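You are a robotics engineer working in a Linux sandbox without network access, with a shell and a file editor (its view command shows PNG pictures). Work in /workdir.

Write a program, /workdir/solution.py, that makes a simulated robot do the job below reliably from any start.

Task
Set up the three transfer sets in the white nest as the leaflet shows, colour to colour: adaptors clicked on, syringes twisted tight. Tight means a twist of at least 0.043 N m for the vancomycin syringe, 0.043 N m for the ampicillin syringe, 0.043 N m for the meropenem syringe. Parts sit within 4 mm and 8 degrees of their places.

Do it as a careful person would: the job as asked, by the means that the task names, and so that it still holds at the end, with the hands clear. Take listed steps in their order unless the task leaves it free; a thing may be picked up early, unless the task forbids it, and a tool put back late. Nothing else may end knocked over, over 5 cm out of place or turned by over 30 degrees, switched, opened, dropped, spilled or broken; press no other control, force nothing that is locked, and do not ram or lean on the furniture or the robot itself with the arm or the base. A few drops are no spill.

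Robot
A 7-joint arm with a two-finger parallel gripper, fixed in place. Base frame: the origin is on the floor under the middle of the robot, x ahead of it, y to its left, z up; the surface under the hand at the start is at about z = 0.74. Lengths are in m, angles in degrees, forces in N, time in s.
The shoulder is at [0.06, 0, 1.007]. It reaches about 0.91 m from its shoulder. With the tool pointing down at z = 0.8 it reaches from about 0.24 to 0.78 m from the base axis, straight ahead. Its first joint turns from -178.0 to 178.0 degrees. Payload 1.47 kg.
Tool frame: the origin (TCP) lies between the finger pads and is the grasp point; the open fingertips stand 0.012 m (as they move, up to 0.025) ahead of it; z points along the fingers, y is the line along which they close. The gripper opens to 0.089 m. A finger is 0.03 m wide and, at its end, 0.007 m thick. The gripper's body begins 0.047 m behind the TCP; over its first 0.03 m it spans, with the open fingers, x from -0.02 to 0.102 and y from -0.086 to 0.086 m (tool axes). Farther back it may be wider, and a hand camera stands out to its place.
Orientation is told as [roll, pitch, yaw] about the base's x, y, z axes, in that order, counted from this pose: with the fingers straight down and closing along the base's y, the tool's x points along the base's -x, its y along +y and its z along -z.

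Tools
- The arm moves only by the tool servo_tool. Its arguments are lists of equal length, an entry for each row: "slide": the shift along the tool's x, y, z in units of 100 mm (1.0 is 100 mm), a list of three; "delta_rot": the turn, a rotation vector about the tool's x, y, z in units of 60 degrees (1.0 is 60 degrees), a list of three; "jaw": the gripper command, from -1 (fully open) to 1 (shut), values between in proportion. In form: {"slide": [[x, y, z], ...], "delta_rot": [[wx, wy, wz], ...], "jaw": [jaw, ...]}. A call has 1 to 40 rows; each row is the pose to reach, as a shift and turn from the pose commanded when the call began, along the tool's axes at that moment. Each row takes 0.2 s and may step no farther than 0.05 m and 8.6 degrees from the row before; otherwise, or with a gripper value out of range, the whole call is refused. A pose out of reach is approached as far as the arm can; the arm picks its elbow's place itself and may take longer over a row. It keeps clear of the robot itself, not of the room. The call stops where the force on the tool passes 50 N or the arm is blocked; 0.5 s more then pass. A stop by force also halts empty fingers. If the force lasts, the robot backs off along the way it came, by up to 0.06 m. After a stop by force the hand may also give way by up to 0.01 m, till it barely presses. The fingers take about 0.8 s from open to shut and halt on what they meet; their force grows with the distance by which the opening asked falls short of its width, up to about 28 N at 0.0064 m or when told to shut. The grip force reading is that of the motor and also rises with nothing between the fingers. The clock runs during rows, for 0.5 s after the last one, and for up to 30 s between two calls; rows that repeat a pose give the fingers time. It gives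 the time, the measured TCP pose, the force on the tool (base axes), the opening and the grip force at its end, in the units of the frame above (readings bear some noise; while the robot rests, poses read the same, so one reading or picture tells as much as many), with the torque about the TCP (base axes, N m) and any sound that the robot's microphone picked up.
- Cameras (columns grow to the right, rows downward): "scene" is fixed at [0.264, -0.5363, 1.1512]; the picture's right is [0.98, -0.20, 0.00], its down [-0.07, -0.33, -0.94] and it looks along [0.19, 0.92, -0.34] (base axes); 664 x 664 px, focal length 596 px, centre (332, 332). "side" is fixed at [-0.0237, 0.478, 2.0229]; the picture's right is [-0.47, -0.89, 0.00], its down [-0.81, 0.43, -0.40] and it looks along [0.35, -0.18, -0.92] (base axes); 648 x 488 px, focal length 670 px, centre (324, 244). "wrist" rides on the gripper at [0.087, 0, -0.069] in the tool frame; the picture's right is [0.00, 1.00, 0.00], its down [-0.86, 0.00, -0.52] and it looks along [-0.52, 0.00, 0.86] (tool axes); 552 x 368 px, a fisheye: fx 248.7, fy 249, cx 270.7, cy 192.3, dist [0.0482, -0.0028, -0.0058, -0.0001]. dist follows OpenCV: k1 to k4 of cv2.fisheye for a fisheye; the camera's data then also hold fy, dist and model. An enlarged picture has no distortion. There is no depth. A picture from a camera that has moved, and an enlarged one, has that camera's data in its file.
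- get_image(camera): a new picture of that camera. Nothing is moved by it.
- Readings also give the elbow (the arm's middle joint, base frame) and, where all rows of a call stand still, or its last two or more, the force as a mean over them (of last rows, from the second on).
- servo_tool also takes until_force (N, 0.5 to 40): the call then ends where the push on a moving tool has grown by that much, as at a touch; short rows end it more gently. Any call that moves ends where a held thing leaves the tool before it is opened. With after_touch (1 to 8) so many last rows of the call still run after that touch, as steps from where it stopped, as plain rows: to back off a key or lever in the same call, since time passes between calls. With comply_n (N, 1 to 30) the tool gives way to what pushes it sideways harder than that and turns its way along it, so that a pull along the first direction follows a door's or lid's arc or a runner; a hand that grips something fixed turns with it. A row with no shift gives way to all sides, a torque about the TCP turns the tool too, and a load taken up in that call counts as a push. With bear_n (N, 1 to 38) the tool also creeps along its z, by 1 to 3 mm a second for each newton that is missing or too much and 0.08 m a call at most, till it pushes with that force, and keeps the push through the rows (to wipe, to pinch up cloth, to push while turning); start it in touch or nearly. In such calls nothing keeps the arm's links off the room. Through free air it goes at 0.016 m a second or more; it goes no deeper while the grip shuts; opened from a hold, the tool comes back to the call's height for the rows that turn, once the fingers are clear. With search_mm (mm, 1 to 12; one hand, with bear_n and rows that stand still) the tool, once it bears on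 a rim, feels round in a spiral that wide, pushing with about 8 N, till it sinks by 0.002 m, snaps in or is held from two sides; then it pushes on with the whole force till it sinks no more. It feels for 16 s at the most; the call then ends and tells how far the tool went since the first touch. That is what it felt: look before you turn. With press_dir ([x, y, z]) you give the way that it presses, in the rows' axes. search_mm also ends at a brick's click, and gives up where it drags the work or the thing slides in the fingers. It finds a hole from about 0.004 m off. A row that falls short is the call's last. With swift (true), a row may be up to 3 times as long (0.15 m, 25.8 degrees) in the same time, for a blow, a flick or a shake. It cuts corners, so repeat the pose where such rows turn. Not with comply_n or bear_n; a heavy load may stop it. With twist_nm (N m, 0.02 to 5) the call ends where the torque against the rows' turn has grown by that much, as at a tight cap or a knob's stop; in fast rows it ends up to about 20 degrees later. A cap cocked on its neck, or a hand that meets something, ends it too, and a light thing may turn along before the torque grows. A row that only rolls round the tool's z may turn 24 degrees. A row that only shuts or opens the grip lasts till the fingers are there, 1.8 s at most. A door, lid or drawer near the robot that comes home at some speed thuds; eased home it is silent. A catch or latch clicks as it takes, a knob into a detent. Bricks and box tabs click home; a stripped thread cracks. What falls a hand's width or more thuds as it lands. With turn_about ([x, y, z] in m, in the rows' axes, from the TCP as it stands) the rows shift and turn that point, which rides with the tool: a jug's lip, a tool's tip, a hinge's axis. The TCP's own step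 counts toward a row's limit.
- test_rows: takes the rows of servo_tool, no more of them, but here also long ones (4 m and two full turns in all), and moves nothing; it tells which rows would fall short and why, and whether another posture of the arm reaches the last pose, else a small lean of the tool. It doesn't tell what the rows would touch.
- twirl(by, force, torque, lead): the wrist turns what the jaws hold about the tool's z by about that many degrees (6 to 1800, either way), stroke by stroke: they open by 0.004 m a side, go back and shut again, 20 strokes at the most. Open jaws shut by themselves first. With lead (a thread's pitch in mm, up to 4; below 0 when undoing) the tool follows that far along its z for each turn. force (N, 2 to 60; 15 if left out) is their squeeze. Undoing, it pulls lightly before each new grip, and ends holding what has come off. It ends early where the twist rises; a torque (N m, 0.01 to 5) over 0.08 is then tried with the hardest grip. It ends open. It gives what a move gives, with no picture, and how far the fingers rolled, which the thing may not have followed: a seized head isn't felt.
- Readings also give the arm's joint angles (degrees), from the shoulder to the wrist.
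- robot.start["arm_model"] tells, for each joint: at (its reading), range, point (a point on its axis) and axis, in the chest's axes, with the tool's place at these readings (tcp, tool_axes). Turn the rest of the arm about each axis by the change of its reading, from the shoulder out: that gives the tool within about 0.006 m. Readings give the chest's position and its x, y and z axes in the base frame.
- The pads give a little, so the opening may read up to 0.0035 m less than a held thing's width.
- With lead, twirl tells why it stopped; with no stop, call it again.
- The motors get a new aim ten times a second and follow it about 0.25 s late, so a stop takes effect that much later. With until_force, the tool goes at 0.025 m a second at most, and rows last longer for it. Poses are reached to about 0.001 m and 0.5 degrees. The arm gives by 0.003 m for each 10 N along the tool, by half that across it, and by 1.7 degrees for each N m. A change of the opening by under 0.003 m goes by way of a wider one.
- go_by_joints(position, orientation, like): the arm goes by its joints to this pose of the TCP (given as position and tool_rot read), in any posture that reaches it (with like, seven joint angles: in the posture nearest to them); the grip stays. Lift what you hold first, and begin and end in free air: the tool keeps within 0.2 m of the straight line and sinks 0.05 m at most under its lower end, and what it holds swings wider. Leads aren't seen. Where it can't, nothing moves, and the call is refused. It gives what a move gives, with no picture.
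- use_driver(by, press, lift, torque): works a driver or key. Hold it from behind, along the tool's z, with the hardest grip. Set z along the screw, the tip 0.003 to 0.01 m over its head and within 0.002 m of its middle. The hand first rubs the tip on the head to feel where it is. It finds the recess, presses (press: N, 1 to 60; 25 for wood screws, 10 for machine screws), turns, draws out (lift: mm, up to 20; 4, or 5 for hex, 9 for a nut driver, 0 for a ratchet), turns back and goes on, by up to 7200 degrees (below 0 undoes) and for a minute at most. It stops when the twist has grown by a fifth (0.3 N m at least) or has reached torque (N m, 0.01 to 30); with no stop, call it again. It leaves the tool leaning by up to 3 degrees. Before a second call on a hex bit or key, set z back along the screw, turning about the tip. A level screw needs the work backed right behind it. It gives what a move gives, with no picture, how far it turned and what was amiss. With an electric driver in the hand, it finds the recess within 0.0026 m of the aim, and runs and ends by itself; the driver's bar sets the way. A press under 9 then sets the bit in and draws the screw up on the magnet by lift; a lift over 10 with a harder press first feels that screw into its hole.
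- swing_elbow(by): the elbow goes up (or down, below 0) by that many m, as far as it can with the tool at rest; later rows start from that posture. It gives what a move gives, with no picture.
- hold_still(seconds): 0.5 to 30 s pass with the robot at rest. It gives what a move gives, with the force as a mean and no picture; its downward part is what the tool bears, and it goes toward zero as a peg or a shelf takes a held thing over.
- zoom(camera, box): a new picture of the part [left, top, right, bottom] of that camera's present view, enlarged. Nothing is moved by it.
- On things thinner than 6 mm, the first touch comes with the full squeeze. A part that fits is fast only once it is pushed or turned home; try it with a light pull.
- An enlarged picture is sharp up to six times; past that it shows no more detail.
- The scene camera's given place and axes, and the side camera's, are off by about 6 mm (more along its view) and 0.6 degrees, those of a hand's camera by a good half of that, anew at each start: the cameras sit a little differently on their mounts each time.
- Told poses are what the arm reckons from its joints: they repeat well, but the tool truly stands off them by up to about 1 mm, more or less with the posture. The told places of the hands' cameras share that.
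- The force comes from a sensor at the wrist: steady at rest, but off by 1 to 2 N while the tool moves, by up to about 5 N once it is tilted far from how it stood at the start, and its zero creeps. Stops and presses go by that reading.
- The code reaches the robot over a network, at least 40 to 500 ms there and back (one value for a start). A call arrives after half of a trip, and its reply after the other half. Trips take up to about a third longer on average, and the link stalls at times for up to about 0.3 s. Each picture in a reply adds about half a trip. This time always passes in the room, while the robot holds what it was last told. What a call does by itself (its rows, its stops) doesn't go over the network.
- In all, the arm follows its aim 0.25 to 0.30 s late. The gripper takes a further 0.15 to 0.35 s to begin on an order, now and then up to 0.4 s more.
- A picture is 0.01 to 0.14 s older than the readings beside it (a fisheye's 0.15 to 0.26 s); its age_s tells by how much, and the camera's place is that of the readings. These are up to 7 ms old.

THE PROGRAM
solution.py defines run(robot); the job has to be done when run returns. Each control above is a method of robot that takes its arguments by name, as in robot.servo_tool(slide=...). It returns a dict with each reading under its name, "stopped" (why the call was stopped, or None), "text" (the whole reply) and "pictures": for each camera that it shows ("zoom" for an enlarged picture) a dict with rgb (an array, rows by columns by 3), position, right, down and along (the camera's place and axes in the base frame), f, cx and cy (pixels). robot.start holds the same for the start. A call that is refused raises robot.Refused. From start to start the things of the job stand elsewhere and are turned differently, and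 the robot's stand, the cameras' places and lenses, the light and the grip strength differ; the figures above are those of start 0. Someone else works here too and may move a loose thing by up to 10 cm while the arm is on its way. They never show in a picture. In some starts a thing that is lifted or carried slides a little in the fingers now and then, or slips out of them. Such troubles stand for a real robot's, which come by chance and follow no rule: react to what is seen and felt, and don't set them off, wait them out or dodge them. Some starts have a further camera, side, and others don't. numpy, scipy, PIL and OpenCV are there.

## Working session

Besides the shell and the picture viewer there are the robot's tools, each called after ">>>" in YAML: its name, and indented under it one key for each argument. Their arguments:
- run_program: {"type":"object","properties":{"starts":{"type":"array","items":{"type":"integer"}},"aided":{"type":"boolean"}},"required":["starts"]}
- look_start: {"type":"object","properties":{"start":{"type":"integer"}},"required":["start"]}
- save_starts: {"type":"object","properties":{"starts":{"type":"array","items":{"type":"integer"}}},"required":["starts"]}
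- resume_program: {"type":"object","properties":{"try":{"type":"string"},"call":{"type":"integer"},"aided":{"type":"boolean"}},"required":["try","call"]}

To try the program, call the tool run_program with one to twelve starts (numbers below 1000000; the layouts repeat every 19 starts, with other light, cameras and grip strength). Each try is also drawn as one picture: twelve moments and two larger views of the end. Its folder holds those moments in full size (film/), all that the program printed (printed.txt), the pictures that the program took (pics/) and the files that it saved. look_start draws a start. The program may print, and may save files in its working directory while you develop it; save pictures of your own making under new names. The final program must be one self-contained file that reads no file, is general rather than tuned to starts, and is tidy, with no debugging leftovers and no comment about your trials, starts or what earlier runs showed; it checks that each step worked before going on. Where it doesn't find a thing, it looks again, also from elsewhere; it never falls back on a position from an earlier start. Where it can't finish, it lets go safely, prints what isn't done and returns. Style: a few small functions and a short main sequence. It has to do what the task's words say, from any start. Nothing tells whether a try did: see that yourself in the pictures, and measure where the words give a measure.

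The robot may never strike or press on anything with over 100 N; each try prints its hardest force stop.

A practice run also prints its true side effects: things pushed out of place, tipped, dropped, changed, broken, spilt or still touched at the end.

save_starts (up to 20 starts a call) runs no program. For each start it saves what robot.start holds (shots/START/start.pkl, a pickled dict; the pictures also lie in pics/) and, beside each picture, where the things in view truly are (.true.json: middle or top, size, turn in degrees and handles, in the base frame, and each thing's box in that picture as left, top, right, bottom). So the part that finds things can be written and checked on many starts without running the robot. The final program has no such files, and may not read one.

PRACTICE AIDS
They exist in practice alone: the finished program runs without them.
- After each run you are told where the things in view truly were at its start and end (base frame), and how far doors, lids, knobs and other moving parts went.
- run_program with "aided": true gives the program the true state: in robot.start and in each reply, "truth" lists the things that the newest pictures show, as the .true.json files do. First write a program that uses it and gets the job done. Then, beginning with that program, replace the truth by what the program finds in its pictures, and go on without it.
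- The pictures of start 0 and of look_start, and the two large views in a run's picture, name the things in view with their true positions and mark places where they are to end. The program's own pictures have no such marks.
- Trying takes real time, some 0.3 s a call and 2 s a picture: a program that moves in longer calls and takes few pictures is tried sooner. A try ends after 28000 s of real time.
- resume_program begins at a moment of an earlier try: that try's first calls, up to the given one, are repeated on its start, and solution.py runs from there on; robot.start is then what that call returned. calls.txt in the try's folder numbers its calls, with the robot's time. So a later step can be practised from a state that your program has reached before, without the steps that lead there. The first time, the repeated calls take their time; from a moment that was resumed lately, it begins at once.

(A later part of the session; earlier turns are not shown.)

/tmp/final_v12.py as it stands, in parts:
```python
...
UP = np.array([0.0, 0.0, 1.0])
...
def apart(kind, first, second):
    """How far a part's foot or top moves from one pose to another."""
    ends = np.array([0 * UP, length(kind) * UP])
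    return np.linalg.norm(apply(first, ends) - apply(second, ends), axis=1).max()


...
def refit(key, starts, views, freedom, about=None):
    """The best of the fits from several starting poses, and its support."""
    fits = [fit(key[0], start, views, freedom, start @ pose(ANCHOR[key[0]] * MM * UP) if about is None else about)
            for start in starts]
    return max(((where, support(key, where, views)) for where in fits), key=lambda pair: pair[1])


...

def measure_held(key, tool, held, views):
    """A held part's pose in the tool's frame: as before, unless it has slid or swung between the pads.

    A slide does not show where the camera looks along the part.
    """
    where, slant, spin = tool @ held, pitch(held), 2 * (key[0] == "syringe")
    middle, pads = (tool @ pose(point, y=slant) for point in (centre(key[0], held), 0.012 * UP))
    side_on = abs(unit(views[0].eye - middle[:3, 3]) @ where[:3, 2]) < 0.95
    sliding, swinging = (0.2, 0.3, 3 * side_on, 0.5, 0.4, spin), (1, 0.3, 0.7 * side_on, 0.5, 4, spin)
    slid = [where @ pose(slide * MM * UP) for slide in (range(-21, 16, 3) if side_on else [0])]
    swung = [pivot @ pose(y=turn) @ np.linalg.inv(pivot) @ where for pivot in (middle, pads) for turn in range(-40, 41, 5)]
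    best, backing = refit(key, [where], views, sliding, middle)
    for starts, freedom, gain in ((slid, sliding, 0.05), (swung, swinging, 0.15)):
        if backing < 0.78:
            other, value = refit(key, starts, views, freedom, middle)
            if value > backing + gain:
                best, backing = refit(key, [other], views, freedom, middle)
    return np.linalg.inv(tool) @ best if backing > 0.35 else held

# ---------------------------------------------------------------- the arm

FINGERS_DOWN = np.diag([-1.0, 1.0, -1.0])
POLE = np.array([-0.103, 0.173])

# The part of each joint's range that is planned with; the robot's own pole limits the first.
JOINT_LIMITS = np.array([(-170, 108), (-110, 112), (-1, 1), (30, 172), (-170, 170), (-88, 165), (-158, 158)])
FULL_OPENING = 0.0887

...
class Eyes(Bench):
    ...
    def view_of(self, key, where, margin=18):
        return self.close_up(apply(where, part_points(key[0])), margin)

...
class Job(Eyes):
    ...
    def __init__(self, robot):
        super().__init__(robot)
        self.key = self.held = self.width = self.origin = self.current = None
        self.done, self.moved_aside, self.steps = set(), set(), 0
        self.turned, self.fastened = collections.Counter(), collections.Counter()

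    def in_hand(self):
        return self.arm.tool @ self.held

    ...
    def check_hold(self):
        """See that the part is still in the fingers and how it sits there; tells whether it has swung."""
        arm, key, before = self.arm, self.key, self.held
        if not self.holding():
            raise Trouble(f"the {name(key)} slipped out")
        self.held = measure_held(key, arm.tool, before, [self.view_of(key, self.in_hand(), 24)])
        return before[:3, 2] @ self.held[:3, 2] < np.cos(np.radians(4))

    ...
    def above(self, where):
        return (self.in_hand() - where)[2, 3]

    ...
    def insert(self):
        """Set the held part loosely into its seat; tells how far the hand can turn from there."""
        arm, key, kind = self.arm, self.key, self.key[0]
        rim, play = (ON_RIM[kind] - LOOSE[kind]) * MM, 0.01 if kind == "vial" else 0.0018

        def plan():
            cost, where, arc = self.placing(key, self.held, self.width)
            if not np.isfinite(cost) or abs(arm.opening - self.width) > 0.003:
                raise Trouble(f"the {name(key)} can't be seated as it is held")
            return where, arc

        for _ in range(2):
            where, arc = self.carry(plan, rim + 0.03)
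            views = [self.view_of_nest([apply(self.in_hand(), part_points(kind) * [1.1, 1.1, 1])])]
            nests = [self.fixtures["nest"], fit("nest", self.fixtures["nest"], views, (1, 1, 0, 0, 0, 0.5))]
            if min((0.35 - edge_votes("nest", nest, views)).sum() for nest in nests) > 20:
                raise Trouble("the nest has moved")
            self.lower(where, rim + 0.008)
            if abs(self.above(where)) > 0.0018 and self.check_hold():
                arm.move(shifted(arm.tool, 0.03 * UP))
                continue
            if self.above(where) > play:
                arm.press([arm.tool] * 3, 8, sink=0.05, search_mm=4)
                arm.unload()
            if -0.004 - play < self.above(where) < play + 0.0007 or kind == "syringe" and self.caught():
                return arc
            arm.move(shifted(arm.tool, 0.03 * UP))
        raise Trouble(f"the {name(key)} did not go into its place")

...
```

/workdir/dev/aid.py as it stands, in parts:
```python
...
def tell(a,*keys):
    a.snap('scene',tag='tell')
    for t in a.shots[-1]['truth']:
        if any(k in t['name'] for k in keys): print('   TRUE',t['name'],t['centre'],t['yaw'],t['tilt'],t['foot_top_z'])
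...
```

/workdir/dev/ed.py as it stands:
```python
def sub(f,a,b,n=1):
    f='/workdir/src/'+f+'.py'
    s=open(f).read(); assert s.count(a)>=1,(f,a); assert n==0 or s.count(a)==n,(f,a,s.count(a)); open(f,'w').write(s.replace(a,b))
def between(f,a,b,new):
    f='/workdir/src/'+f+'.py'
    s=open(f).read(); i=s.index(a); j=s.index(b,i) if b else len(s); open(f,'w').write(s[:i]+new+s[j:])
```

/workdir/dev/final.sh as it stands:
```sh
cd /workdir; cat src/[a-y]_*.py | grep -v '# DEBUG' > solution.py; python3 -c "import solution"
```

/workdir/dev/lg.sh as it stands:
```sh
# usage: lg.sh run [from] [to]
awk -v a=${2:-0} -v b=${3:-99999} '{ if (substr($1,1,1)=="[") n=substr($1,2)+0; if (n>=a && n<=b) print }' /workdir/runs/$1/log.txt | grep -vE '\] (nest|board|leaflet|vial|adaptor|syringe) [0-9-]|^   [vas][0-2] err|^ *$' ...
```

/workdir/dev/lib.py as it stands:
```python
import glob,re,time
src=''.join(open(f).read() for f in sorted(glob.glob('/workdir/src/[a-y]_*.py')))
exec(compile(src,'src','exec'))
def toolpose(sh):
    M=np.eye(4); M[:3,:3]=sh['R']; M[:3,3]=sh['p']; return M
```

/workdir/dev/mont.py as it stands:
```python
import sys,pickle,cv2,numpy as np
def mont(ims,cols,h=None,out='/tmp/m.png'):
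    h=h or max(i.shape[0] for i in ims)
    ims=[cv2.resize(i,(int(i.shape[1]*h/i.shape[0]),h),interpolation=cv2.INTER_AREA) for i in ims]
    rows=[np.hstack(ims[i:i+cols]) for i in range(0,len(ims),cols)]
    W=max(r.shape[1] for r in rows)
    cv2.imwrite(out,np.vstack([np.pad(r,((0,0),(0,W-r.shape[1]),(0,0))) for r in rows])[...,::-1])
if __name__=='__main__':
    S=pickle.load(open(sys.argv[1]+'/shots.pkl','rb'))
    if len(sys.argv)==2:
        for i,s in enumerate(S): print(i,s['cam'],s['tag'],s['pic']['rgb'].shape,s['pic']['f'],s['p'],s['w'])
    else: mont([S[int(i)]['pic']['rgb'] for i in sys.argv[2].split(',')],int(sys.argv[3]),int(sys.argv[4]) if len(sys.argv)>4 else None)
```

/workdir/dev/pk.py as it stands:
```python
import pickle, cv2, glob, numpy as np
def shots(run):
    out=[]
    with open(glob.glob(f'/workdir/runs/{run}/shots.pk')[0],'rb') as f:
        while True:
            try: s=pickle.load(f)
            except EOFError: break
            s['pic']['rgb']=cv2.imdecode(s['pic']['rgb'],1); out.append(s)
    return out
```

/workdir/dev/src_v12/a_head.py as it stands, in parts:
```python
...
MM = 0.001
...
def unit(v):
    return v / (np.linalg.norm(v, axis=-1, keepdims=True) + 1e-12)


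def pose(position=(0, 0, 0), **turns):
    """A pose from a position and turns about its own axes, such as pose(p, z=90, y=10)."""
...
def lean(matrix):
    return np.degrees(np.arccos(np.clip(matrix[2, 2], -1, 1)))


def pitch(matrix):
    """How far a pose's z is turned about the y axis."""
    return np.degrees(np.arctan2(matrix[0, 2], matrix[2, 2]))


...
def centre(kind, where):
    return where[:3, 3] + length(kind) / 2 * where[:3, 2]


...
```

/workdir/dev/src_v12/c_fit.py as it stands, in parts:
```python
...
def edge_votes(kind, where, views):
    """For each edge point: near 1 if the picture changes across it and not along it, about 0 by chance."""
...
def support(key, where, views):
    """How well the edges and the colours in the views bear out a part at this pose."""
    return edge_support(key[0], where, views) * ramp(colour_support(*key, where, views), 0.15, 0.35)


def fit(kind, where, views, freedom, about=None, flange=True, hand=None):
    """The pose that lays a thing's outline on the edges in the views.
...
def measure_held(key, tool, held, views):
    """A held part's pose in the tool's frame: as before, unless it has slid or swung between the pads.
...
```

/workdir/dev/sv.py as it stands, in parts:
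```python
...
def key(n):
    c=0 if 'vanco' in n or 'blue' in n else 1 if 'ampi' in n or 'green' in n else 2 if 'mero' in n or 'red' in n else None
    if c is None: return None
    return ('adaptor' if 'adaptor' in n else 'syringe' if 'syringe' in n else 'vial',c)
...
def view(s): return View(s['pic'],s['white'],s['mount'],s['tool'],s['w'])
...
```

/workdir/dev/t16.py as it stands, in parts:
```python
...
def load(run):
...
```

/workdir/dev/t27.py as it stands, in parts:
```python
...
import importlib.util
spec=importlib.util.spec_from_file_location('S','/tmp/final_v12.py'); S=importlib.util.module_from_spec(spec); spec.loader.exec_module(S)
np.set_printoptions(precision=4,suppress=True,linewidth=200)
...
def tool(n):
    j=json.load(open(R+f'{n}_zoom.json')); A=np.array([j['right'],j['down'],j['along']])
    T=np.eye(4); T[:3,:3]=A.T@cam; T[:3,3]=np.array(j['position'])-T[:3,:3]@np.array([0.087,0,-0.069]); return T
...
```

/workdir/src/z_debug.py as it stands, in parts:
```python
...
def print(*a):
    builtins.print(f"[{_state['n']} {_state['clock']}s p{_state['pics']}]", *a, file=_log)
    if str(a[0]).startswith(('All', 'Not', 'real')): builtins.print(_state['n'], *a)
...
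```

```bash
cd /workdir && cat > dev/t30.py <<'EOF'
from sv import *
import json
cases=[]
for f in sorted(glob.glob('/workdir/runs/0[3-4]*/shots.pk')):
    run=f.split('/')[-2]
    try: S=shots(run)
    except Exception as e: continue
    nominal=None
    for i,s in enumerate(S):
        if s['key'] and s['key'][0]=='syringe':
            if nominal is None: nominal=s['held']
            if 'check_hold' in s['stack']:
                t=[t for t in s['truth'] or [] if key(t['name'])==s['key']]
                if t and 180-lean(nominal)>5:
                    s=dict(s); s['nominal']=nominal; s['true']=(np.linalg.inv(s['tool'])@pose(t[0]['centre']))[:3,3]; s['run']=run
                    cases.append(s)
        else: nominal=None
    if run=='047_start171': ref=[s for s in cases if s['run']==run][-1]
# the picture of the failed try, with the calibration of the same start
R='/workdir/runs/045_start171/pics/535_zoom'
j=json.load(open(R+'.json')); j['rgb']=cv2.imread(R+'.png')[...,::-1].copy()
cam=np.array([ref['pic'][k] for k in ('right','down','along')])@ref['tool'][:3,:3]
lens=(np.linalg.inv(ref['tool'])@pose(ref['pic']['position']))[:3,3]
T=np.eye(4); T[:3,:3]=np.array([j[k] for k in ('right','down','along')]).T@cam; T[:3,3]=j['position']-T[:3,:3]@lens
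s=dict(ref); s.update(pic=j,tool=T,run='045_start171',true=np.array([-0.018,0,0.0282])); cases.append(s)
import pickle; pickle.dump(cases,open('/workdir/dev/held.pk','wb')); print(len(cases))
EOF
cd dev && time python3 t30.py && cat > t31.py <<'EOF'
from sv import *
import pickle
for s in pickle.load(open('held.pk','rb')):
    v=view(s); k=s['key']; tool=s['tool']; held=s['nominal']; W=tool@held
    middle=tool@pose(centre('syringe',held),y=pitch(held))
    along=abs(unit(v.eye-middle[:3,3])@W[:3,2])
    out=[]
    for dx in (0,-3,3):
      for dz in (0,-3,-6,-9,-12,3):
        st=tool@pose((dx*MM,0,dz*MM))@held
        w=fit('syringe',st,[v],(2,1,2,0.3,0.3,2),middle); q=edge_votes('syringe',w,[v])
        out.append((q.sum()/(len(q)+10),support(k,w,[v]),(centre('syringe',np.linalg.inv(tool)@w)-centre('syringe',held))/MM,len(q)))
    b=max(out,key=lambda o:o[0])
    old=measure_held(k,tool,held,[v])
    print(s['run'],round(pitch(held)),round(along,2),'true',((s['true']-centre('syringe',held))/MM).round(1),'free',b[2].round(1),round(b[0],2),round(b[1],2),b[3],'first',round(out[0][0],2),out[0][2].round(1),'old',((centre('syringe',old)-centre('syringe',held))/MM).round(1))
EOF
python3 t31.py | grep -v 'in hand'
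```

```text
54
032_start46 170 0.87 true [-0.5 -0.2 -0.8] free [-2.  -1.2  1.5] 0.73 0.73 90 first 0.71 [-0.1 -1.3 -0.8] old [ 0.1 -0.8 -0.9]
032_start51 -110 0.42 true [-0.  -0.5  0.1] free [-1.  -0.2  1. ] 0.81 0.81 112 first 0.77 [ 0.5 -0.2 -0. ] old [ 0.3 -0.1  0.1]
032_start53 -70 0.93 true [-0.8  1.  -0.9] free [-2.1 -0.3  0.9] 0.88 0.88 131 first 0.84 [ 0.2 -0.3 -0.5] old [-0.5 -0.3  0.1]
032_start53 -110 0.42 true [-0.7 -1.5 -0.6] free [-0.8  0.  -1.2] 0.74 0.74 104 first 0.72 [-0.1  0.  -1.4] old [-1.5  0.  -0.6]
032_start53 118 0.97 true [0.3 0.5 1.3] free [-1.7 -0.4  0.6] 0.71 0.71 101 first 0.68 [-1.4 -0.4  0.3] old [-0.1 -0.1 -0.1]
033_start38 160 0.93 true [-0.3  0.8 -0.5] free [-1.4  0.  -0.5] 0.75 0.63 74 first 0.74 [-1.2  0.  -0.8] old [-1.3 -0.  -0.9]
033_start38 150 0.97 true [ 0.2  0.6 -0.6] free [-2.4  0.3 -0.1] 0.66 0.33 40 first 0.58 [-1.7  0.2 -0.6] old [ 5.6 -0.7  3.5]
033_start39 170 0.86 true [0.1 0.1 0.1] free [ 0.5  0.8 -0.2] 0.7 0.65 83 first 0.67 [ 1.   0.8 -0.6] old [-0.   0.6  0.3]
033_start39 170 0.87 true [-0.2 -0.9 -0.1] free [-0.3  0.9 -0.1] 0.68 0.65 86 first 0.65 [ 0.8  1.  -1.2] old [ 0.2  0.6 -0.7]
033_start47 170 0.86 true [-1.1  0.1 -0. ] free [-0.6  0.6 -0.8] 0.7 0.7 90 first 0.66 [-0.6  0.6 -0.5] old [-1.3  0.5 -0.7]
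033_start52 170 0.87 true [-0.   0.5 -1.1] free [-0.6  1.3  0.8] 0.74 0.74 91 first 0.66 [ 1.3  1.4 -1.3] old [ 0.   1.  -0.1]
033_start56 70 0.39 true [0.4 0.4 0.2] free [-2.   0.4  1.9] 0.58 0.58 151 first 0.57 [-1.7  0.4  1.5] old [-1.9  0.4  0.1]
033_start56 70 0.39 true [ 0.4  0.7 -0.4] free [-1.6  0.6  1.5] 0.57 0.57 151 first 0.57 [-1.6  0.6  1.5] old [-1.6  0.4 -0.2]
033_start56 -110 0.42 true [-0.9 -0.2 -0.3] free [ 1.4  1.7 -1.8] 0.82 0.82 109 first 0.79 [-0.3  1.6 -1. ] old [-1.3  1.2 -0.5]
033_start56 -110 0.42 true [-0.8  0.1 -0.5] free [-2.1  1.7  1. ] 0.83 0.83 114 first 0.81 [-0.7  1.7  0.1] old [-0.4  1.3 -0.1]
033_start57 160 0.93 true [-0.2  0.1 -0.2] free [-1.8 -0.6  0.1] 0.74 0.63 75 first 0.72 [-1.2 -0.6 -0.5] old [-1.3 -0.6 -0.8]
033_start57 150 0.97 true [ 0.1 -0.3 -1.1] free [-1.6 -0.3 -1. ] 0.69 0.33 38 first 0.65 [-1.2 -0.4 -1.2] old [0. 0. 0.]
033_start58 170 0.87 true [-2.  -0.2 -0.2] free [-2.5  0.3  0.1] 0.74 0.74 90 first 0.71 [-1.9  0.3 -0.5] old [-2.4  0.2 -1. ]
033_start58 170 0.87 true [-1.9 -0.8 -3. ] free [-2.4 -0.1 -2.8] 0.66 0.63 85 first 0.35 [1.7 0.1 1.5] old [-2.1  0.1 -1.1]
033_start58 170 0.87 true [-1.9 -0.6 -2.1] free [-2.9 -0.2 -2.6] 0.72 0.65 81 first 0.3 [ 0.2 -0.5  1.7] old [-3.1 -0.1 -2. ]
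034_start65 170 0.86 true [ 0.   1.5 -3.8] free [ 0.8  0.9 -3.6] 0.74 0.69 83 first 0.74 [ 0.8  0.9 -3.6] old [ 0.6  0.4 -3.4]
034_start66 170 0.87 true [-0.5  0.3 -0.5] free [-0.5  0.7 -0.7] 0.74 0.72 88 first 0.71 [-0.5  0.7 -0.6] old [ 0.1  0.5 -1. ]
034_start66 170 0.87 true [-1.8  0.4 -7. ] free [-2.2  0.7 -7.5] 0.69 0.62 79 first 0.18 [-1.2  0.8  1.3] old [0. 0. 0.]
034_start70 -120 0.33 true [-0.2  0.  -1.3] free [ 1.   0.2 -0.2] 0.85 0.76 80 first 0.84 [0.1 0.2 0.1] old [0.2 0.2 0.1]
035_start71 170 0.87 true [ 0.1 -1.2 -0.1] free [-1.6  1.   0.4] 0.75 0.74 88 first 0.69 [-0.8  1.  -0.5] old [ 0.2  0.6 -1.2]
035_start71 170 0.87 true [-0.2 -1.6 -2.8] free [-1.9  1.2 -2.9] 0.76 0.74 87 first 0.73 [-1.6  1.2 -3.2] old [ 0.8  0.6 -4.6]
035_start72 120 0.98 true [0.2 0.  0. ] free [-1.7  1.3  0.3] 0.63 0.63 96 first 0.52 [-1.1  1.2 -0.3] old [-0.1  0.4 -0.2]
035_start72 -76 0.89 true [-0.1 -0.4 -1.1] free [ 2.   0.6 -2. ] 0.79 0.79 116 first 0.79 [-0.6  0.6 -0.5] old [-2.5  0.5  0.5]
035_start72 110 0.89 true [ 0.5 -0.1 -1.7] free [-1.9  0.1 -2.1] 0.6 0.6 94 first 0.55 [-0.8  0.1 -3.5] old [-2.6  0.1  0.9]
035_start75 -110 0.42 true [-0.5  0.1 -1.4] free [ 0.4 -0.1 -1.2] 0.78 0.78 96 first 0.78 [ 0.4 -0.1 -1.2] old [-1.   0.  -0.4]
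035_start75 70 0.39 true [ 1.2  0.  -1.1] free [-1.9 -0.1  1.3] 0.61 0.61 150 first 0.6 [-1.6 -0.1  0.8] old [-2.1 -0.2 -0.1]
035_start75 70 0.39 true [ 0.7  0.3 -0.4] free [-1.8 -0.1  0.7] 0.59 0.59 151 first 0.59 [-1.8 -0.1  0.7] old [-2.3 -0.  -0.2]
035_start75 -110 0.42 true [-0.9 -0.1 -1.4] free [-1.  -0.6 -0.8] 0.86 0.86 112 first 0.86 [-1.2 -0.6 -0.5] old [-1.3 -0.5 -0.5]
035_start76 160 0.92 true [-1.4 -0.9 -0.4] free [-1.4 -1.   0.2] 0.76 0.65 76 first 0.71 [-0.8 -1.  -0.5] old [ 0.3 -0.7 -1.1]
035_start76 160 0.92 true [-0.4 -0.5 -0.8] free [-1.4 -1.4 -0.1] 0.79 0.71 80 first 0.74 [-0.7 -1.4 -0.9] old [ 0.5 -0.8 -1.6]
035_start76 150 0.97 true [-1.5 -0.2 -1. ] free [-2.1 -0.7 -0.3] 0.66 0.39 48 first 0.58 [-1.  -0.5 -1.1] old [ 7.5 -0.2  3.9]
035_start77 170 0.87 true [-0.6 -0.5 -0.1] free [-1.4  0.7  0.5] 0.72 0.7 87 first 0.7 [-0.7  0.7 -0.2] old [ 0.1  0.5 -0.8]
035_start77 170 0.86 true [ 0.   0.4 -0.1] free [ 0.5  0.9 -0.8] 0.8 0.79 89 first 0.79 [-0.2  1.  -0.4] old [ 0.1  0.6 -0.6]
035_start89 -110 0.42 true [-1.4 -0.2 -0.2] free [-0.4  0.2  0.2] 0.76 0.76 116 first 0.76 [-0.4  0.2  0.2] old [-0.1  0.1 -0. ]
035_start91 -90 0.8 true [-0.5 -0.2  0.7] free [-1.   0.   0.6] 0.75 0.75 116 first 0.71 [ 1.7  0.1 -0.7] old [ 0.5  0.1 -0.1]
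035_start91 120 0.98 true [ 0.5  0.3 -0.1] free [-0.4 -0.4  0.9] 0.6 0.6 97 first 0.52 [ 0.  -0.3  0.6] old [0.  0.  0.1]
047_start152 160 0.93 true [-0.1 -0.3 -0.2] free [-1.5  1.  -0.2] 0.76 0.65 76 first 0.69 [-0.8  1.  -1. ] old [ 0.6  0.7 -1.9]
047_start152 150 0.97 true [ 0.6  0.  -0.4] free [-1.   1.1 -0.4] 0.76 0.42 45 first 0.72 [-0.7  1.1 -0.5] old [0. 0. 0.]
047_start152 150 0.97 true [ 0.4 -0.2 -0.3] free [-1.3  1.1 -0.1] 0.73 0.33 35 first 0.64 [-0.6  0.7 -0.6] old [0. 0. 0.]
047_start152 150 0.97 true [-0.   0.2 -0.4] free [-1.3  1.3 -0.2] 0.74 0.35 37 first 0.66 [-0.6  0.9 -0.7] old [0. 0. 0.]
047_start152 150 0.97 true [ 0.   0.  -0.1] free [-1.5  0.8  0.2] 0.69 0.3 34 first 0.56 [-0.4  0.7 -0.6] old [0. 0. 0.]
047_start152 150 0.97 true [ 0.6 -0.4 -0.2] free [-1.7  0.8  0.2] 0.71 0.31 34 first 0.61 [-0.7  0.7 -0.6] old [0. 0. 0.]
047_start152 150 0.97 true [ 0.6 -0.2  0.2] free [-1.7  1.   0.2] 0.66 0.35 43 first 0.57 [-0.5  0.8 -0.8] old [0. 0. 0.]
047_start152 90 0.52 true [-0.2 -0.3  0.5] free [-0.8  0.9 -2. ] 0.74 0.74 166 first 0.73 [-0.9  0.9 -2.3] old [-0.4  0.8 -1.4]
047_start171 160 0.93 true [ 1.1 -0.1  0.4] free [ 0.2 -0.9  0.8] 0.76 0.62 72 first 0.74 [ 0.5 -0.9  0.5] old [-0.3 -0.6  1.1]
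047_start171 150 0.97 true [ 0.9  0.4 -0.5] free [-0.5 -0.7  0.4] 0.68 0.36 43 first 0.67 [ 0.  -0.8  0.1] old [ 0.  -0.2  0. ]
047_start190 160 0.93 true [ 0.4  0.2 -0.5] free [-1.1  0.1 -0. ] 0.77 0.65 75 first 0.73 [-0.5  0.1 -0.6] old [ 0.3  0.1 -1.1]
047_start190 150 0.97 true [ 0.6 -0.1 -0.4] free [-1.2  0.1 -1. ] 0.74 0.38 42 first 0.74 [-1.2  0.1 -1. ] old [0. 0. 0.]
045_start171 150 0.97 true [-3.1  0.  -8.2] free [-3.3 -0.7 -3. ] 0.65 0.38 48 first 0.04 [ 0.1 -0.5 -0.3] old [-1.8 -0.8 -1. ]
real	1m2.562s
user	0m57.372s
sys	0m3.641s
```

```bash
cd /workdir/dev && python3 - <<'EOF'
from ed import *
between('c_fit','def measure_held(',None,'''def measure_held(key, tool, held, views):
    """A held part's pose in the tool's frame: as before, unless it has slid or swung; None if the views don't tell.

    A slide does not show where the camera looks along the part. Of a syringe, so little shows there
    that it is only checked for being in its place.
    """
    where, slant, spin = tool @ held, pitch(held), 2 * (key[0] == "syringe")
    middle, pads = (tool @ pose(point, y=slant) for point in (centre(key[0], held), 0.012 * UP))
    side_on = abs(unit(views[0].eye - middle[:3, 3]) @ where[:3, 2]) < 0.95
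    if key[0] == "syringe" and not side_on:
        near = fit("syringe", where, views, (2, 1, 2, 0.3, 0.3, spin), middle)
        votes = edge_votes("syringe", near, views)
        print("   end on", round(votes.sum() / (len(votes) + 10), 2), round(apart("syringe", near, where) / MM, 1))  # DEBUG
        return held if votes.sum() > 0.4 * (len(votes) + 10) and apart("syringe", near, where) < 0.0026 else None
    sliding, swinging = (0.2, 0.3, 3 * side_on, 0.5, 0.4, spin), (1, 0.3, 0.7 * side_on, 0.5, 4, spin)
    slid = [where @ pose(slide * MM * UP) for slide in (range(-21, 16, 3) if side_on else [0])]
    slid += [tool @ pose(-slide * MM * UP) @ held for slide in (3, 6, 9, 12) if key[0] == "syringe"]
    swung = [pivot @ pose(y=turn) @ np.linalg.inv(pivot) @ where for pivot in (middle, pads) for turn in range(-40, 41, 5)]
    best, backing = refit(key, [where], views, sliding, middle)
    for starts, freedom, gain in ((slid, sliding, 0.05), (swung, swinging, 0.15)):
        if backing < 0.78:
            other, value = refit(key, starts, views, freedom, middle)
            if value > backing + gain:
                best, backing = refit(key, [other], views, freedom, middle)
    print("   in hand", round(backing, 2), ((best - where)[:3, 3] / MM).round(1), round(pitch(np.linalg.inv(tool) @ best) - slant, 1))  # DEBUG
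    return np.linalg.inv(tool) @ best if backing > 0.35 else None
''')
sub('g_job','''        self.key = self.held = self.width = self.origin = self.current = None
''','''        self.key = self.held = self.seen = self.width = self.origin = self.current = None
''')
sub('g_job','''        self.held = measure_held(key, arm.tool, before, [self.view_of(key, self.in_hand(), 24)])
''','''        self.seen = measure_held(key, arm.tool, before, [self.view_of(key, self.in_hand(), 24)])
        self.held = before if self.seen is None else self.seen
''')
sub('g_job','''            if abs(self.above(where)) > 0.0018 and self.check_hold():
''','''            swung = (kind == "syringe" or abs(self.above(where)) > 0.0018) and self.check_hold()
            if swung or kind == "syringe" and self.seen is None:
''')
EOF
cat > t32.py <<'EOF'
from sv import *
import pickle, importlib.util, multiprocessing as mp, io, contextlib
spec=importlib.util.spec_from_file_location('OLD','/tmp/final_v12.py'); OLD=importlib.util.module_from_spec(spec); spec.loader.exec_module(OLD)
cases=pickle.load(open('held.pk','rb'))
for run in ['047_start171','047_start152','047_start190']:
    nominal=None
    for s in shots(run):
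        if s['key'] and s['key'][0]=='syringe':
            if nominal is None: nominal=s['held']
            t=[t for t in s['truth'] or [] if key(t['name'])==s['key']]
            if 'after' in s['stack'] and t:
                s=dict(s); s['nominal']=nominal; s['true']=(np.linalg.inv(s['tool'])@pose(t[0]['centre']))[:3,3]; s['run']=run+'p'; cases.append(s)
        else: nominal=None
def one(s):
    v=view(s); k=s['key']; tool=s['tool']; held=s['nominal']
    b=io.StringIO()
    with contextlib.redirect_stdout(b): new=measure_held(k,tool,held,[v])
    old=OLD.measure_held(k,tool,held,[v])
    def foot(H):
        if H is None: return None
        d=(H[:3,3]-(held[:3,3]+s['true']-centre('syringe',held)))/MM; d=held[:3,:3].T@d; return (round(np.hypot(*d[:2]),1),round(d[2],1))
    return f"{s['run']} {round(pitch(held))} true {((s['true']-centre('syringe',held))/MM).round(1)} old {foot(old)} new {foot(new)} {b.getvalue().strip()[:14]}".replace('np.float64','')
with mp.Pool(4) as p:
    for l in p.map(one,cases): print(l)
EOF
nproc; time OMP_NUM_THREADS=1 python3 t32.py
```

```text
2
032_start46 170 true [-0.5 -0.2 -0.8] old ((1.2), (0.2)) new ((1.2), (0.2)) in hand 0.68 [
032_start51 -110 true [-0.  -0.5  0.1] old ((0.5), (-0.3)) new ((0.5), (-0.3)) in hand 0.77 [
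032_start53 -70 true [-0.8  1.  -0.9] old ((1.5), (0.1)) new ((1.5), (0.1)) in hand 0.86 [
032_start53 -110 true [-0.7 -1.5 -0.6] old ((1.5), (0.7)) new ((1.5), (0.7)) in hand 0.78 [
032_start53 118 true [0.3 0.5 1.3] old ((1.2), (0.3)) new ((1.4), (0.3)) end on 0.68 1.
033_start38 160 true [-0.3  0.8 -0.5] old ((1.5), (-0.0)) new ((1.1), (0.4)) in hand 0.6 [-
033_start38 150 true [ 0.2  0.6 -0.6] old ((16.1), (-0.1)) new ((0.6), (-0.7)) end on 0.58 1.
033_start39 170 true [0.1 0.1 0.1] old ((0.6), (-0.3)) new ((0.6), (-0.3)) in hand 0.68 [
033_start39 170 true [-0.2 -0.9 -0.1] old ((1.7), (0.7)) new ((1.7), (0.7)) in hand 0.72 [
033_start47 170 true [-1.1  0.1 -0. ] old ((1.7), (0.7)) new ((1.7), (0.7)) in hand 0.75 [
033_start52 170 true [-0.   0.5 -1.1] old ((1.1), (-0.9)) new ((1.1), (-0.9)) in hand 0.69 [
033_start56 70 true [0.4 0.4 0.2] old ((3.5), (-2.0)) new ((3.5), (-2.0)) in hand 0.7 [1
033_start56 70 true [ 0.4  0.7 -0.4] old ((3.4), (-1.6)) new ((3.4), (-1.6)) in hand 0.67 [
033_start56 -110 true [-0.9 -0.2 -0.3] old ((0.8), (0.4)) new ((0.8), (0.4)) in hand 0.75 [
033_start56 -110 true [-0.8  0.1 -0.5] old ((0.8), (-0.5)) new ((0.8), (-0.5)) in hand 0.78 [
033_start57 160 true [-0.2  0.1 -0.2] old ((2.0), (0.3)) new ((2.2), (-0.5)) in hand 0.63 [
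033_start57 150 true [ 0.1 -0.3 -1.1] old ((0.6), (-1.0)) new ((0.6), (-1.0)) end on 0.65 1.
033_start58 170 true [-2.  -0.2 -0.2] old ((2.3), (0.7)) new ((2.3), (0.7)) in hand 0.74 [
033_start58 170 true [-1.9 -0.8 -3. ] old ((4.4), (-1.7)) new ((1.3), (0.8)) in hand 0.64 [
033_start58 170 true [-1.9 -0.6 -2.1] old ((0.9), (-0.3)) new ((0.6), (1.7)) in hand 0.7 [-
034_start65 170 true [ 0.   1.5 -3.8] old ((1.2), (-0.3)) new ((1.2), (-0.3)) in hand 0.58 [
034_start66 170 true [-0.5  0.3 -0.5] old ((0.7), (0.6)) new ((0.7), (0.6)) in hand 0.67 [
034_start66 170 true [-1.8  0.4 -7. ] old ((3.1), (-6.6)) new ((1.0), (1.4)) in hand 0.56 [
034_start70 -120 true [-0.2  0.  -1.3] old ((1.0), (-1.1)) new ((1.0), (-1.1)) in hand 0.76 [
035_start71 170 true [ 0.1 -1.2 -0.1] old ((2.0), (1.1)) new ((2.7), (0.3)) in hand 0.69 [
035_start71 170 true [-0.2 -1.6 -2.8] old ((2.5), (2.0)) new ((3.1), (0.9)) in hand 0.71 [
035_start72 120 true [0.2 0.  0. ] old ((0.7), (-0.2)) new ((0.1), (-0.2)) end on 0.52 1.
035_start72 -76 true [-0.1 -0.4 -1.1] old ((1.3), (2.7)) new ((1.3), (2.7)) in hand 0.78 [
035_start72 110 true [ 0.5 -0.1 -1.7] old ((1.6), (-3.8)) new ((1.6), (-1.6)) in hand 0.66 [
035_start75 -110 true [-0.5  0.1 -1.4] old ((1.4), (0.1)) new ((1.4), (0.1)) in hand 0.76 [
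035_start75 70 true [ 1.2  0.  -1.1] old ((2.1), (-2.6)) new ((2.1), (-2.6)) in hand 0.72 [
035_start75 70 true [ 0.7  0.3 -0.4] old ((3.1), (-2.6)) new ((3.1), (-2.6)) in hand 0.73 [
035_start75 -110 true [-0.9 -0.1 -1.4] old ((1.2), (0.1)) new ((1.2), (0.1)) in hand 0.86 [
035_start76 160 true [-1.4 -0.9 -0.4] old ((1.3), (1.3)) new ((0.4), (0.4)) in hand 0.62 [
035_start76 160 true [-0.4 -0.5 -0.8] old ((0.9), (1.1)) new ((1.4), (0.2)) in hand 0.69 [
035_start76 150 true [-1.5 -0.2 -1. ] old ((21.9), (1.4)) new ((1.8), (-0.2)) end on 0.58 1.
035_start77 170 true [-0.6 -0.5 -0.1] old ((1.3), (0.8)) new ((1.3), (0.8)) in hand 0.68 [
035_start77 170 true [ 0.   0.4 -0.1] old ((0.5), (0.5)) new ((0.5), (0.5)) in hand 0.74 [
035_start89 -110 true [-1.4 -0.2 -0.2] old ((0.4), (-1.3)) new ((0.4), (-1.3)) in hand 0.78 [
035_start91 -90 true [-0.5 -0.2  0.7] old ((0.7), (-1.0)) new ((0.7), (-1.0)) in hand 0.73 [
035_start91 120 true [ 0.5  0.3 -0.1] old ((0.4), (-0.5)) new ((0.3), (-0.5)) end on 0.52 0.
047_start152 160 true [-0.1 -0.3 -0.2] old ((1.3), (1.8)) new ((1.9), (0.8)) in hand 0.58 [
047_start152 150 true [ 0.6  0.  -0.4] old ((0.3), (-0.7)) new ((0.3), (-0.7)) end on 0.72 1.
047_start152 150 true [ 0.4 -0.2 -0.3] old ((0.3), (-0.5)) new ((0.3), (-0.5)) end on 0.64 1.
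047_start152 150 true [-0.   0.2 -0.4] old ((0.3), (-0.3)) new ((0.3), (-0.3)) end on 0.66 1.
047_start152 150 true [ 0.   0.  -0.1] old ((0.0), (-0.1)) new ((0.0), (-0.1)) end on 0.56 1.
047_start152 150 true [ 0.6 -0.4 -0.2] old ((0.5), (-0.5)) new ((0.5), (-0.5)) end on 0.61 1.
047_start152 150 true [ 0.6 -0.2  0.2] old ((0.6), (-0.1)) new ((0.6), (-0.1)) end on 0.57 1.
047_start152 90 true [-0.2 -0.3  0.5] old ((2.1), (-0.0)) new ((3.2), (-0.6)) in hand 0.72 [
047_start171 160 true [ 1.1 -0.1  0.4] old ((1.5), (-1.1)) new ((1.5), (-1.1)) in hand 0.7 [-
047_start171 150 true [ 0.9  0.4 -0.5] old ((0.6), (-0.9)) new ((0.6), (-0.9)) end on 0.67 0.
047_start190 160 true [ 0.4  0.2 -0.5] old ((0.4), (0.6)) new ((2.6), (-1.2)) in hand 0.63 [
047_start190 150 true [ 0.6 -0.1 -0.4] old ((0.4), (-0.6)) new ((0.4), (-0.6)) end on 0.74 1.
045_start171 150 true [-3.1  0.  -8.2] old ((7.9), (-5.5)) new None end on 0.04 0.
047_start171p -180 true [-0.2  0.   0.4] old ((0.5), (-0.5)) new ((0.5), (-0.5)) in hand 0.65 [
047_start171p -180 true [0.3 0.2 0.2] old ((1.2), (-0.3)) new ((1.2), (-0.3)) in hand 0.72 [
047_start171p 160 true [ 0.3 -0.3  0.4] old ((1.1), (-0.8)) new ((1.1), (-0.8)) in hand 0.7 [-
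047_start171p 160 true [0.8 0.2 0.3] old ((1.1), (-0.9)) new ((1.1), (-0.9)) in hand 0.66 [
047_start171p 150 true [ 1.  -0.3 -0.2] old ((0.8), (-0.7)) new ((0.8), (-0.7)) end on 0.61 0.
047_start171p 150 true [ 0.6 -0.1  0.1] old ((0.6), (-0.2)) new ((0.6), (-0.2)) end on 0.63 1.
047_start152p 180 true [-0.7  0.3 -0.1] old ((1.3), (1.0)) new ((1.3), (1.0)) in hand 0.59 [
047_start152p 180 true [-0.3  0.1 -0.2] old ((1.1), (1.0)) new ((1.1), (1.0)) in hand 0.8 [ 
047_start152p 160 true [ 0.2  0.5 -0.3] old ((1.3), (0.7)) new ((1.3), (0.7)) in hand 0.6 [ 
047_start152p 160 true [ 0.2  0.4 -0.3] old ((0.9), (0.7)) new ((1.8), (-0.3)) in hand 0.65 [
047_start152p 150 true [-0.4  0.1 -0.3] old ((1.1), (-0.1)) new ((0.5), (-0.1)) end on 0.66 1.
047_start152p 150 true [-0.   0.2 -0.4] old ((1.2), (-0.3)) new ((0.3), (-0.3)) end on 0.67 1.
047_start152p 150 true [ 0.6 -0.4 -0.2] old ((0.5), (-0.5)) new ((0.5), (-0.5)) end on 0.61 1.
047_start152p 150 true [ 0.5 -0.2 -0.1] old ((0.4), (-0.3)) new ((0.4), (-0.3)) end on 0.58 1.
047_start152p 90 true [ 0.  -0.7  0.6] old ((1.4), (-0.2)) new ((1.4), (-0.2)) in hand 0.56 [
047_start152p 90 true [0.6 0.1 0.7] old ((0.5), (-1.1)) new ((3.2), (-1.1)) in hand 0.71 [
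047_start190p -180 true [ 0.5  0.  -0.7] old ((1.0), (0.7)) new ((1.0), (0.7)) in hand 0.76 [
047_start190p -180 true [ 0.5  0.5 -0.2] old ((0.7), (1.0)) new ((0.7), (1.0)) in hand 0.82 [
047_start190p 160 true [1.2 0.2 0.1] old ((1.4), (0.8)) new ((1.4), (0.8)) in hand 0.66 [
047_start190p 160 true [ 0.1  0.8 -0.1] old ((0.7), (1.3)) new ((2.3), (-0.5)) in hand 0.69 [
047_start190p 150 true [ 0.6  0.4 -0.4] old ((0.5), (-0.6)) new ((0.5), (-0.6)) end on 0.68 1.
047_start190p 150 true [ 0.1  0.6 -0.6] old ((21.9), (1.3)) new ((0.6), (-0.6)) end on 0.71 1.
real	2m52.557s
user	5m31.593s
sys	0m0.891s
```

```bash
cd /workdir/dev && python3 - <<'EOF'
from ed import *
sub('c_fit','''    slid += [tool @ pose(-slide * MM * UP) @ held for slide in (3, 6, 9, 12) if key[0] == "syringe"]
''','''    drawn_in = [tool @ pose(-slide * MM * UP) @ held for slide in (3, 6, 9, 12) if key[0] == "syringe"]
''')
sub('c_fit','''((slid, sliding, 0.05), (swung, swinging, 0.15)):
        if backing < 0.78:''','''((slid, sliding, 0.05), (drawn_in, sliding, 0.14), (swung, swinging, 0.15)):
        if starts and backing < 0.78:''')
s=open('t32.py').read()
s=s.replace("    return f\"{s['run']}","    if foot(old)==foot(new) or 'end on' in b.getvalue(): return ''\n    return f\"{s['run']}").replace("print(l)","l and print(l)").replace("Pool(4)","Pool(2)")
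s=s.replace("def one(s):","cases=[s for s in cases if not 145<pitch(s['nominal'])<155]\ndef one(s):")
open('t32.py','w').write(s)
EOF
time OMP_NUM_THREADS=1 python3 t32.py
```

```text
033_start57 160 true [-0.2  0.1 -0.2] old ((2.0), (0.3)) new ((2.2), (-0.5)) in hand 0.63 [
033_start58 170 true [-1.9 -0.6 -2.1] old ((0.9), (-0.3)) new ((0.6), (1.7)) in hand 0.7 [-
034_start66 170 true [-1.8  0.4 -7. ] old ((3.1), (-6.6)) new ((1.0), (1.4)) in hand 0.56 [
035_start71 170 true [-0.2 -1.6 -2.8] old ((2.5), (2.0)) new ((3.1), (0.9)) in hand 0.71 [
047_start190p 160 true [ 0.1  0.8 -0.1] old ((0.7), (1.3)) new ((2.3), (-0.5)) in hand 0.69 [
real	2m27.359s
user	4m33.824s
sys	0m0.651s
```

```bash
cd /workdir/dev && python3 - <<'EOF'
from ed import *
sub('c_fit','for slide in (3, 6, 9, 12) if','for slide in (6, 9, 12) if')
sub('g_job','self.seen','self.last_seen',0)
s=open('t32.py').read()
s=s.replace("def one(s):","cases=[s for s in cases if s['run'] in ('033_start57','033_start58','034_start66','035_start71','047_start190p')]\ndef one(s):")
open('t33.py','w').write(s)
EOF
OMP_NUM_THREADS=1 python3 t33.py; cd /workdir; cp -r src dev/src_v13; sh dev/final.sh; cp solution.py /tmp/final_v13.py; diff /tmp/final_v12.py solution.py; grep -c DEBUG solution.py; md5sum solution.py
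```

```text
033_start57 160 true [-0.2  0.1 -0.2] old ((2.0), (0.3)) new ((2.2), (-0.5)) in hand 0.63 [
033_start58 170 true [-1.9 -0.6 -2.1] old ((0.9), (-0.3)) new ((0.6), (1.7)) in hand 0.7 [-
034_start66 170 true [-1.8  0.4 -7. ] old ((3.1), (-6.6)) new ((1.0), (1.4)) in hand 0.56 [
035_start71 170 true [-0.2 -1.6 -2.8] old ((2.5), (2.0)) new ((3.1), (0.9)) in hand 0.71 [
047_start190p 160 true [ 0.1  0.8 -0.1] old ((0.7), (1.3)) new ((2.3), (-0.5)) in hand 0.69 [
668c668
<     """A held part's pose in the tool's frame: as before, unless it has slid or swung between the pads.
---
>     """A held part's pose in the tool's frame: as before, unless it has slid or swung; None if the views don't tell.
670c670,671
<     A slide does not show where the camera looks along the part.
---
>     A slide does not show where the camera looks along the part. Of a syringe, so little shows there
>     that it is only checked for being in its place.
674a676,679
>     if key[0] == "syringe" and not side_on:
>         near = fit("syringe", where, views, (2, 1, 2, 0.3, 0.3, spin), middle)
>         votes = edge_votes("syringe", near, views)
>         return held if votes.sum() > 0.4 * (len(votes) + 10) and apart("syringe", near, where) < 0.0026 else None
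676a682
>     drawn_in = [tool @ pose(-slide * MM * UP) @ held for slide in (6, 9, 12) if key[0] == "syringe"]
679,680c685,686
<     for starts, freedom, gain in ((slid, sliding, 0.05), (swung, swinging, 0.15)):
<         if backing < 0.78:
---
>     for starts, freedom, gain in ((slid, sliding, 0.05), (drawn_in, sliding, 0.14), (swung, swinging, 0.15)):
>         if starts and backing < 0.78:
684c690
<     return np.linalg.inv(tool) @ best if backing > 0.35 else held
---
>     return np.linalg.inv(tool) @ best if backing > 0.35 else None
1278c1284
<         self.key = self.held = self.width = self.origin = self.current = None
---
>         self.key = self.held = self.last_seen = self.width = self.origin = self.current = None
1347c1353,1354
<         self.held = measure_held(key, arm.tool, before, [self.view_of(key, self.in_hand(), 24)])
---
>         self.last_seen = measure_held(key, arm.tool, before, [self.view_of(key, self.in_hand(), 24)])
>         self.held = before if self.last_seen is None else self.last_seen
1399c1406,1407
<             if abs(self.above(where)) > 0.0018 and self.check_hold():
---
>             swung = (kind == "syringe" or abs(self.above(where)) > 0.0018) and self.check_hold()
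>             if swung or kind == "syringe" and self.last_seen is None:
0
33f827eb72a06f76be652fa56a2ae468  solution.py
```

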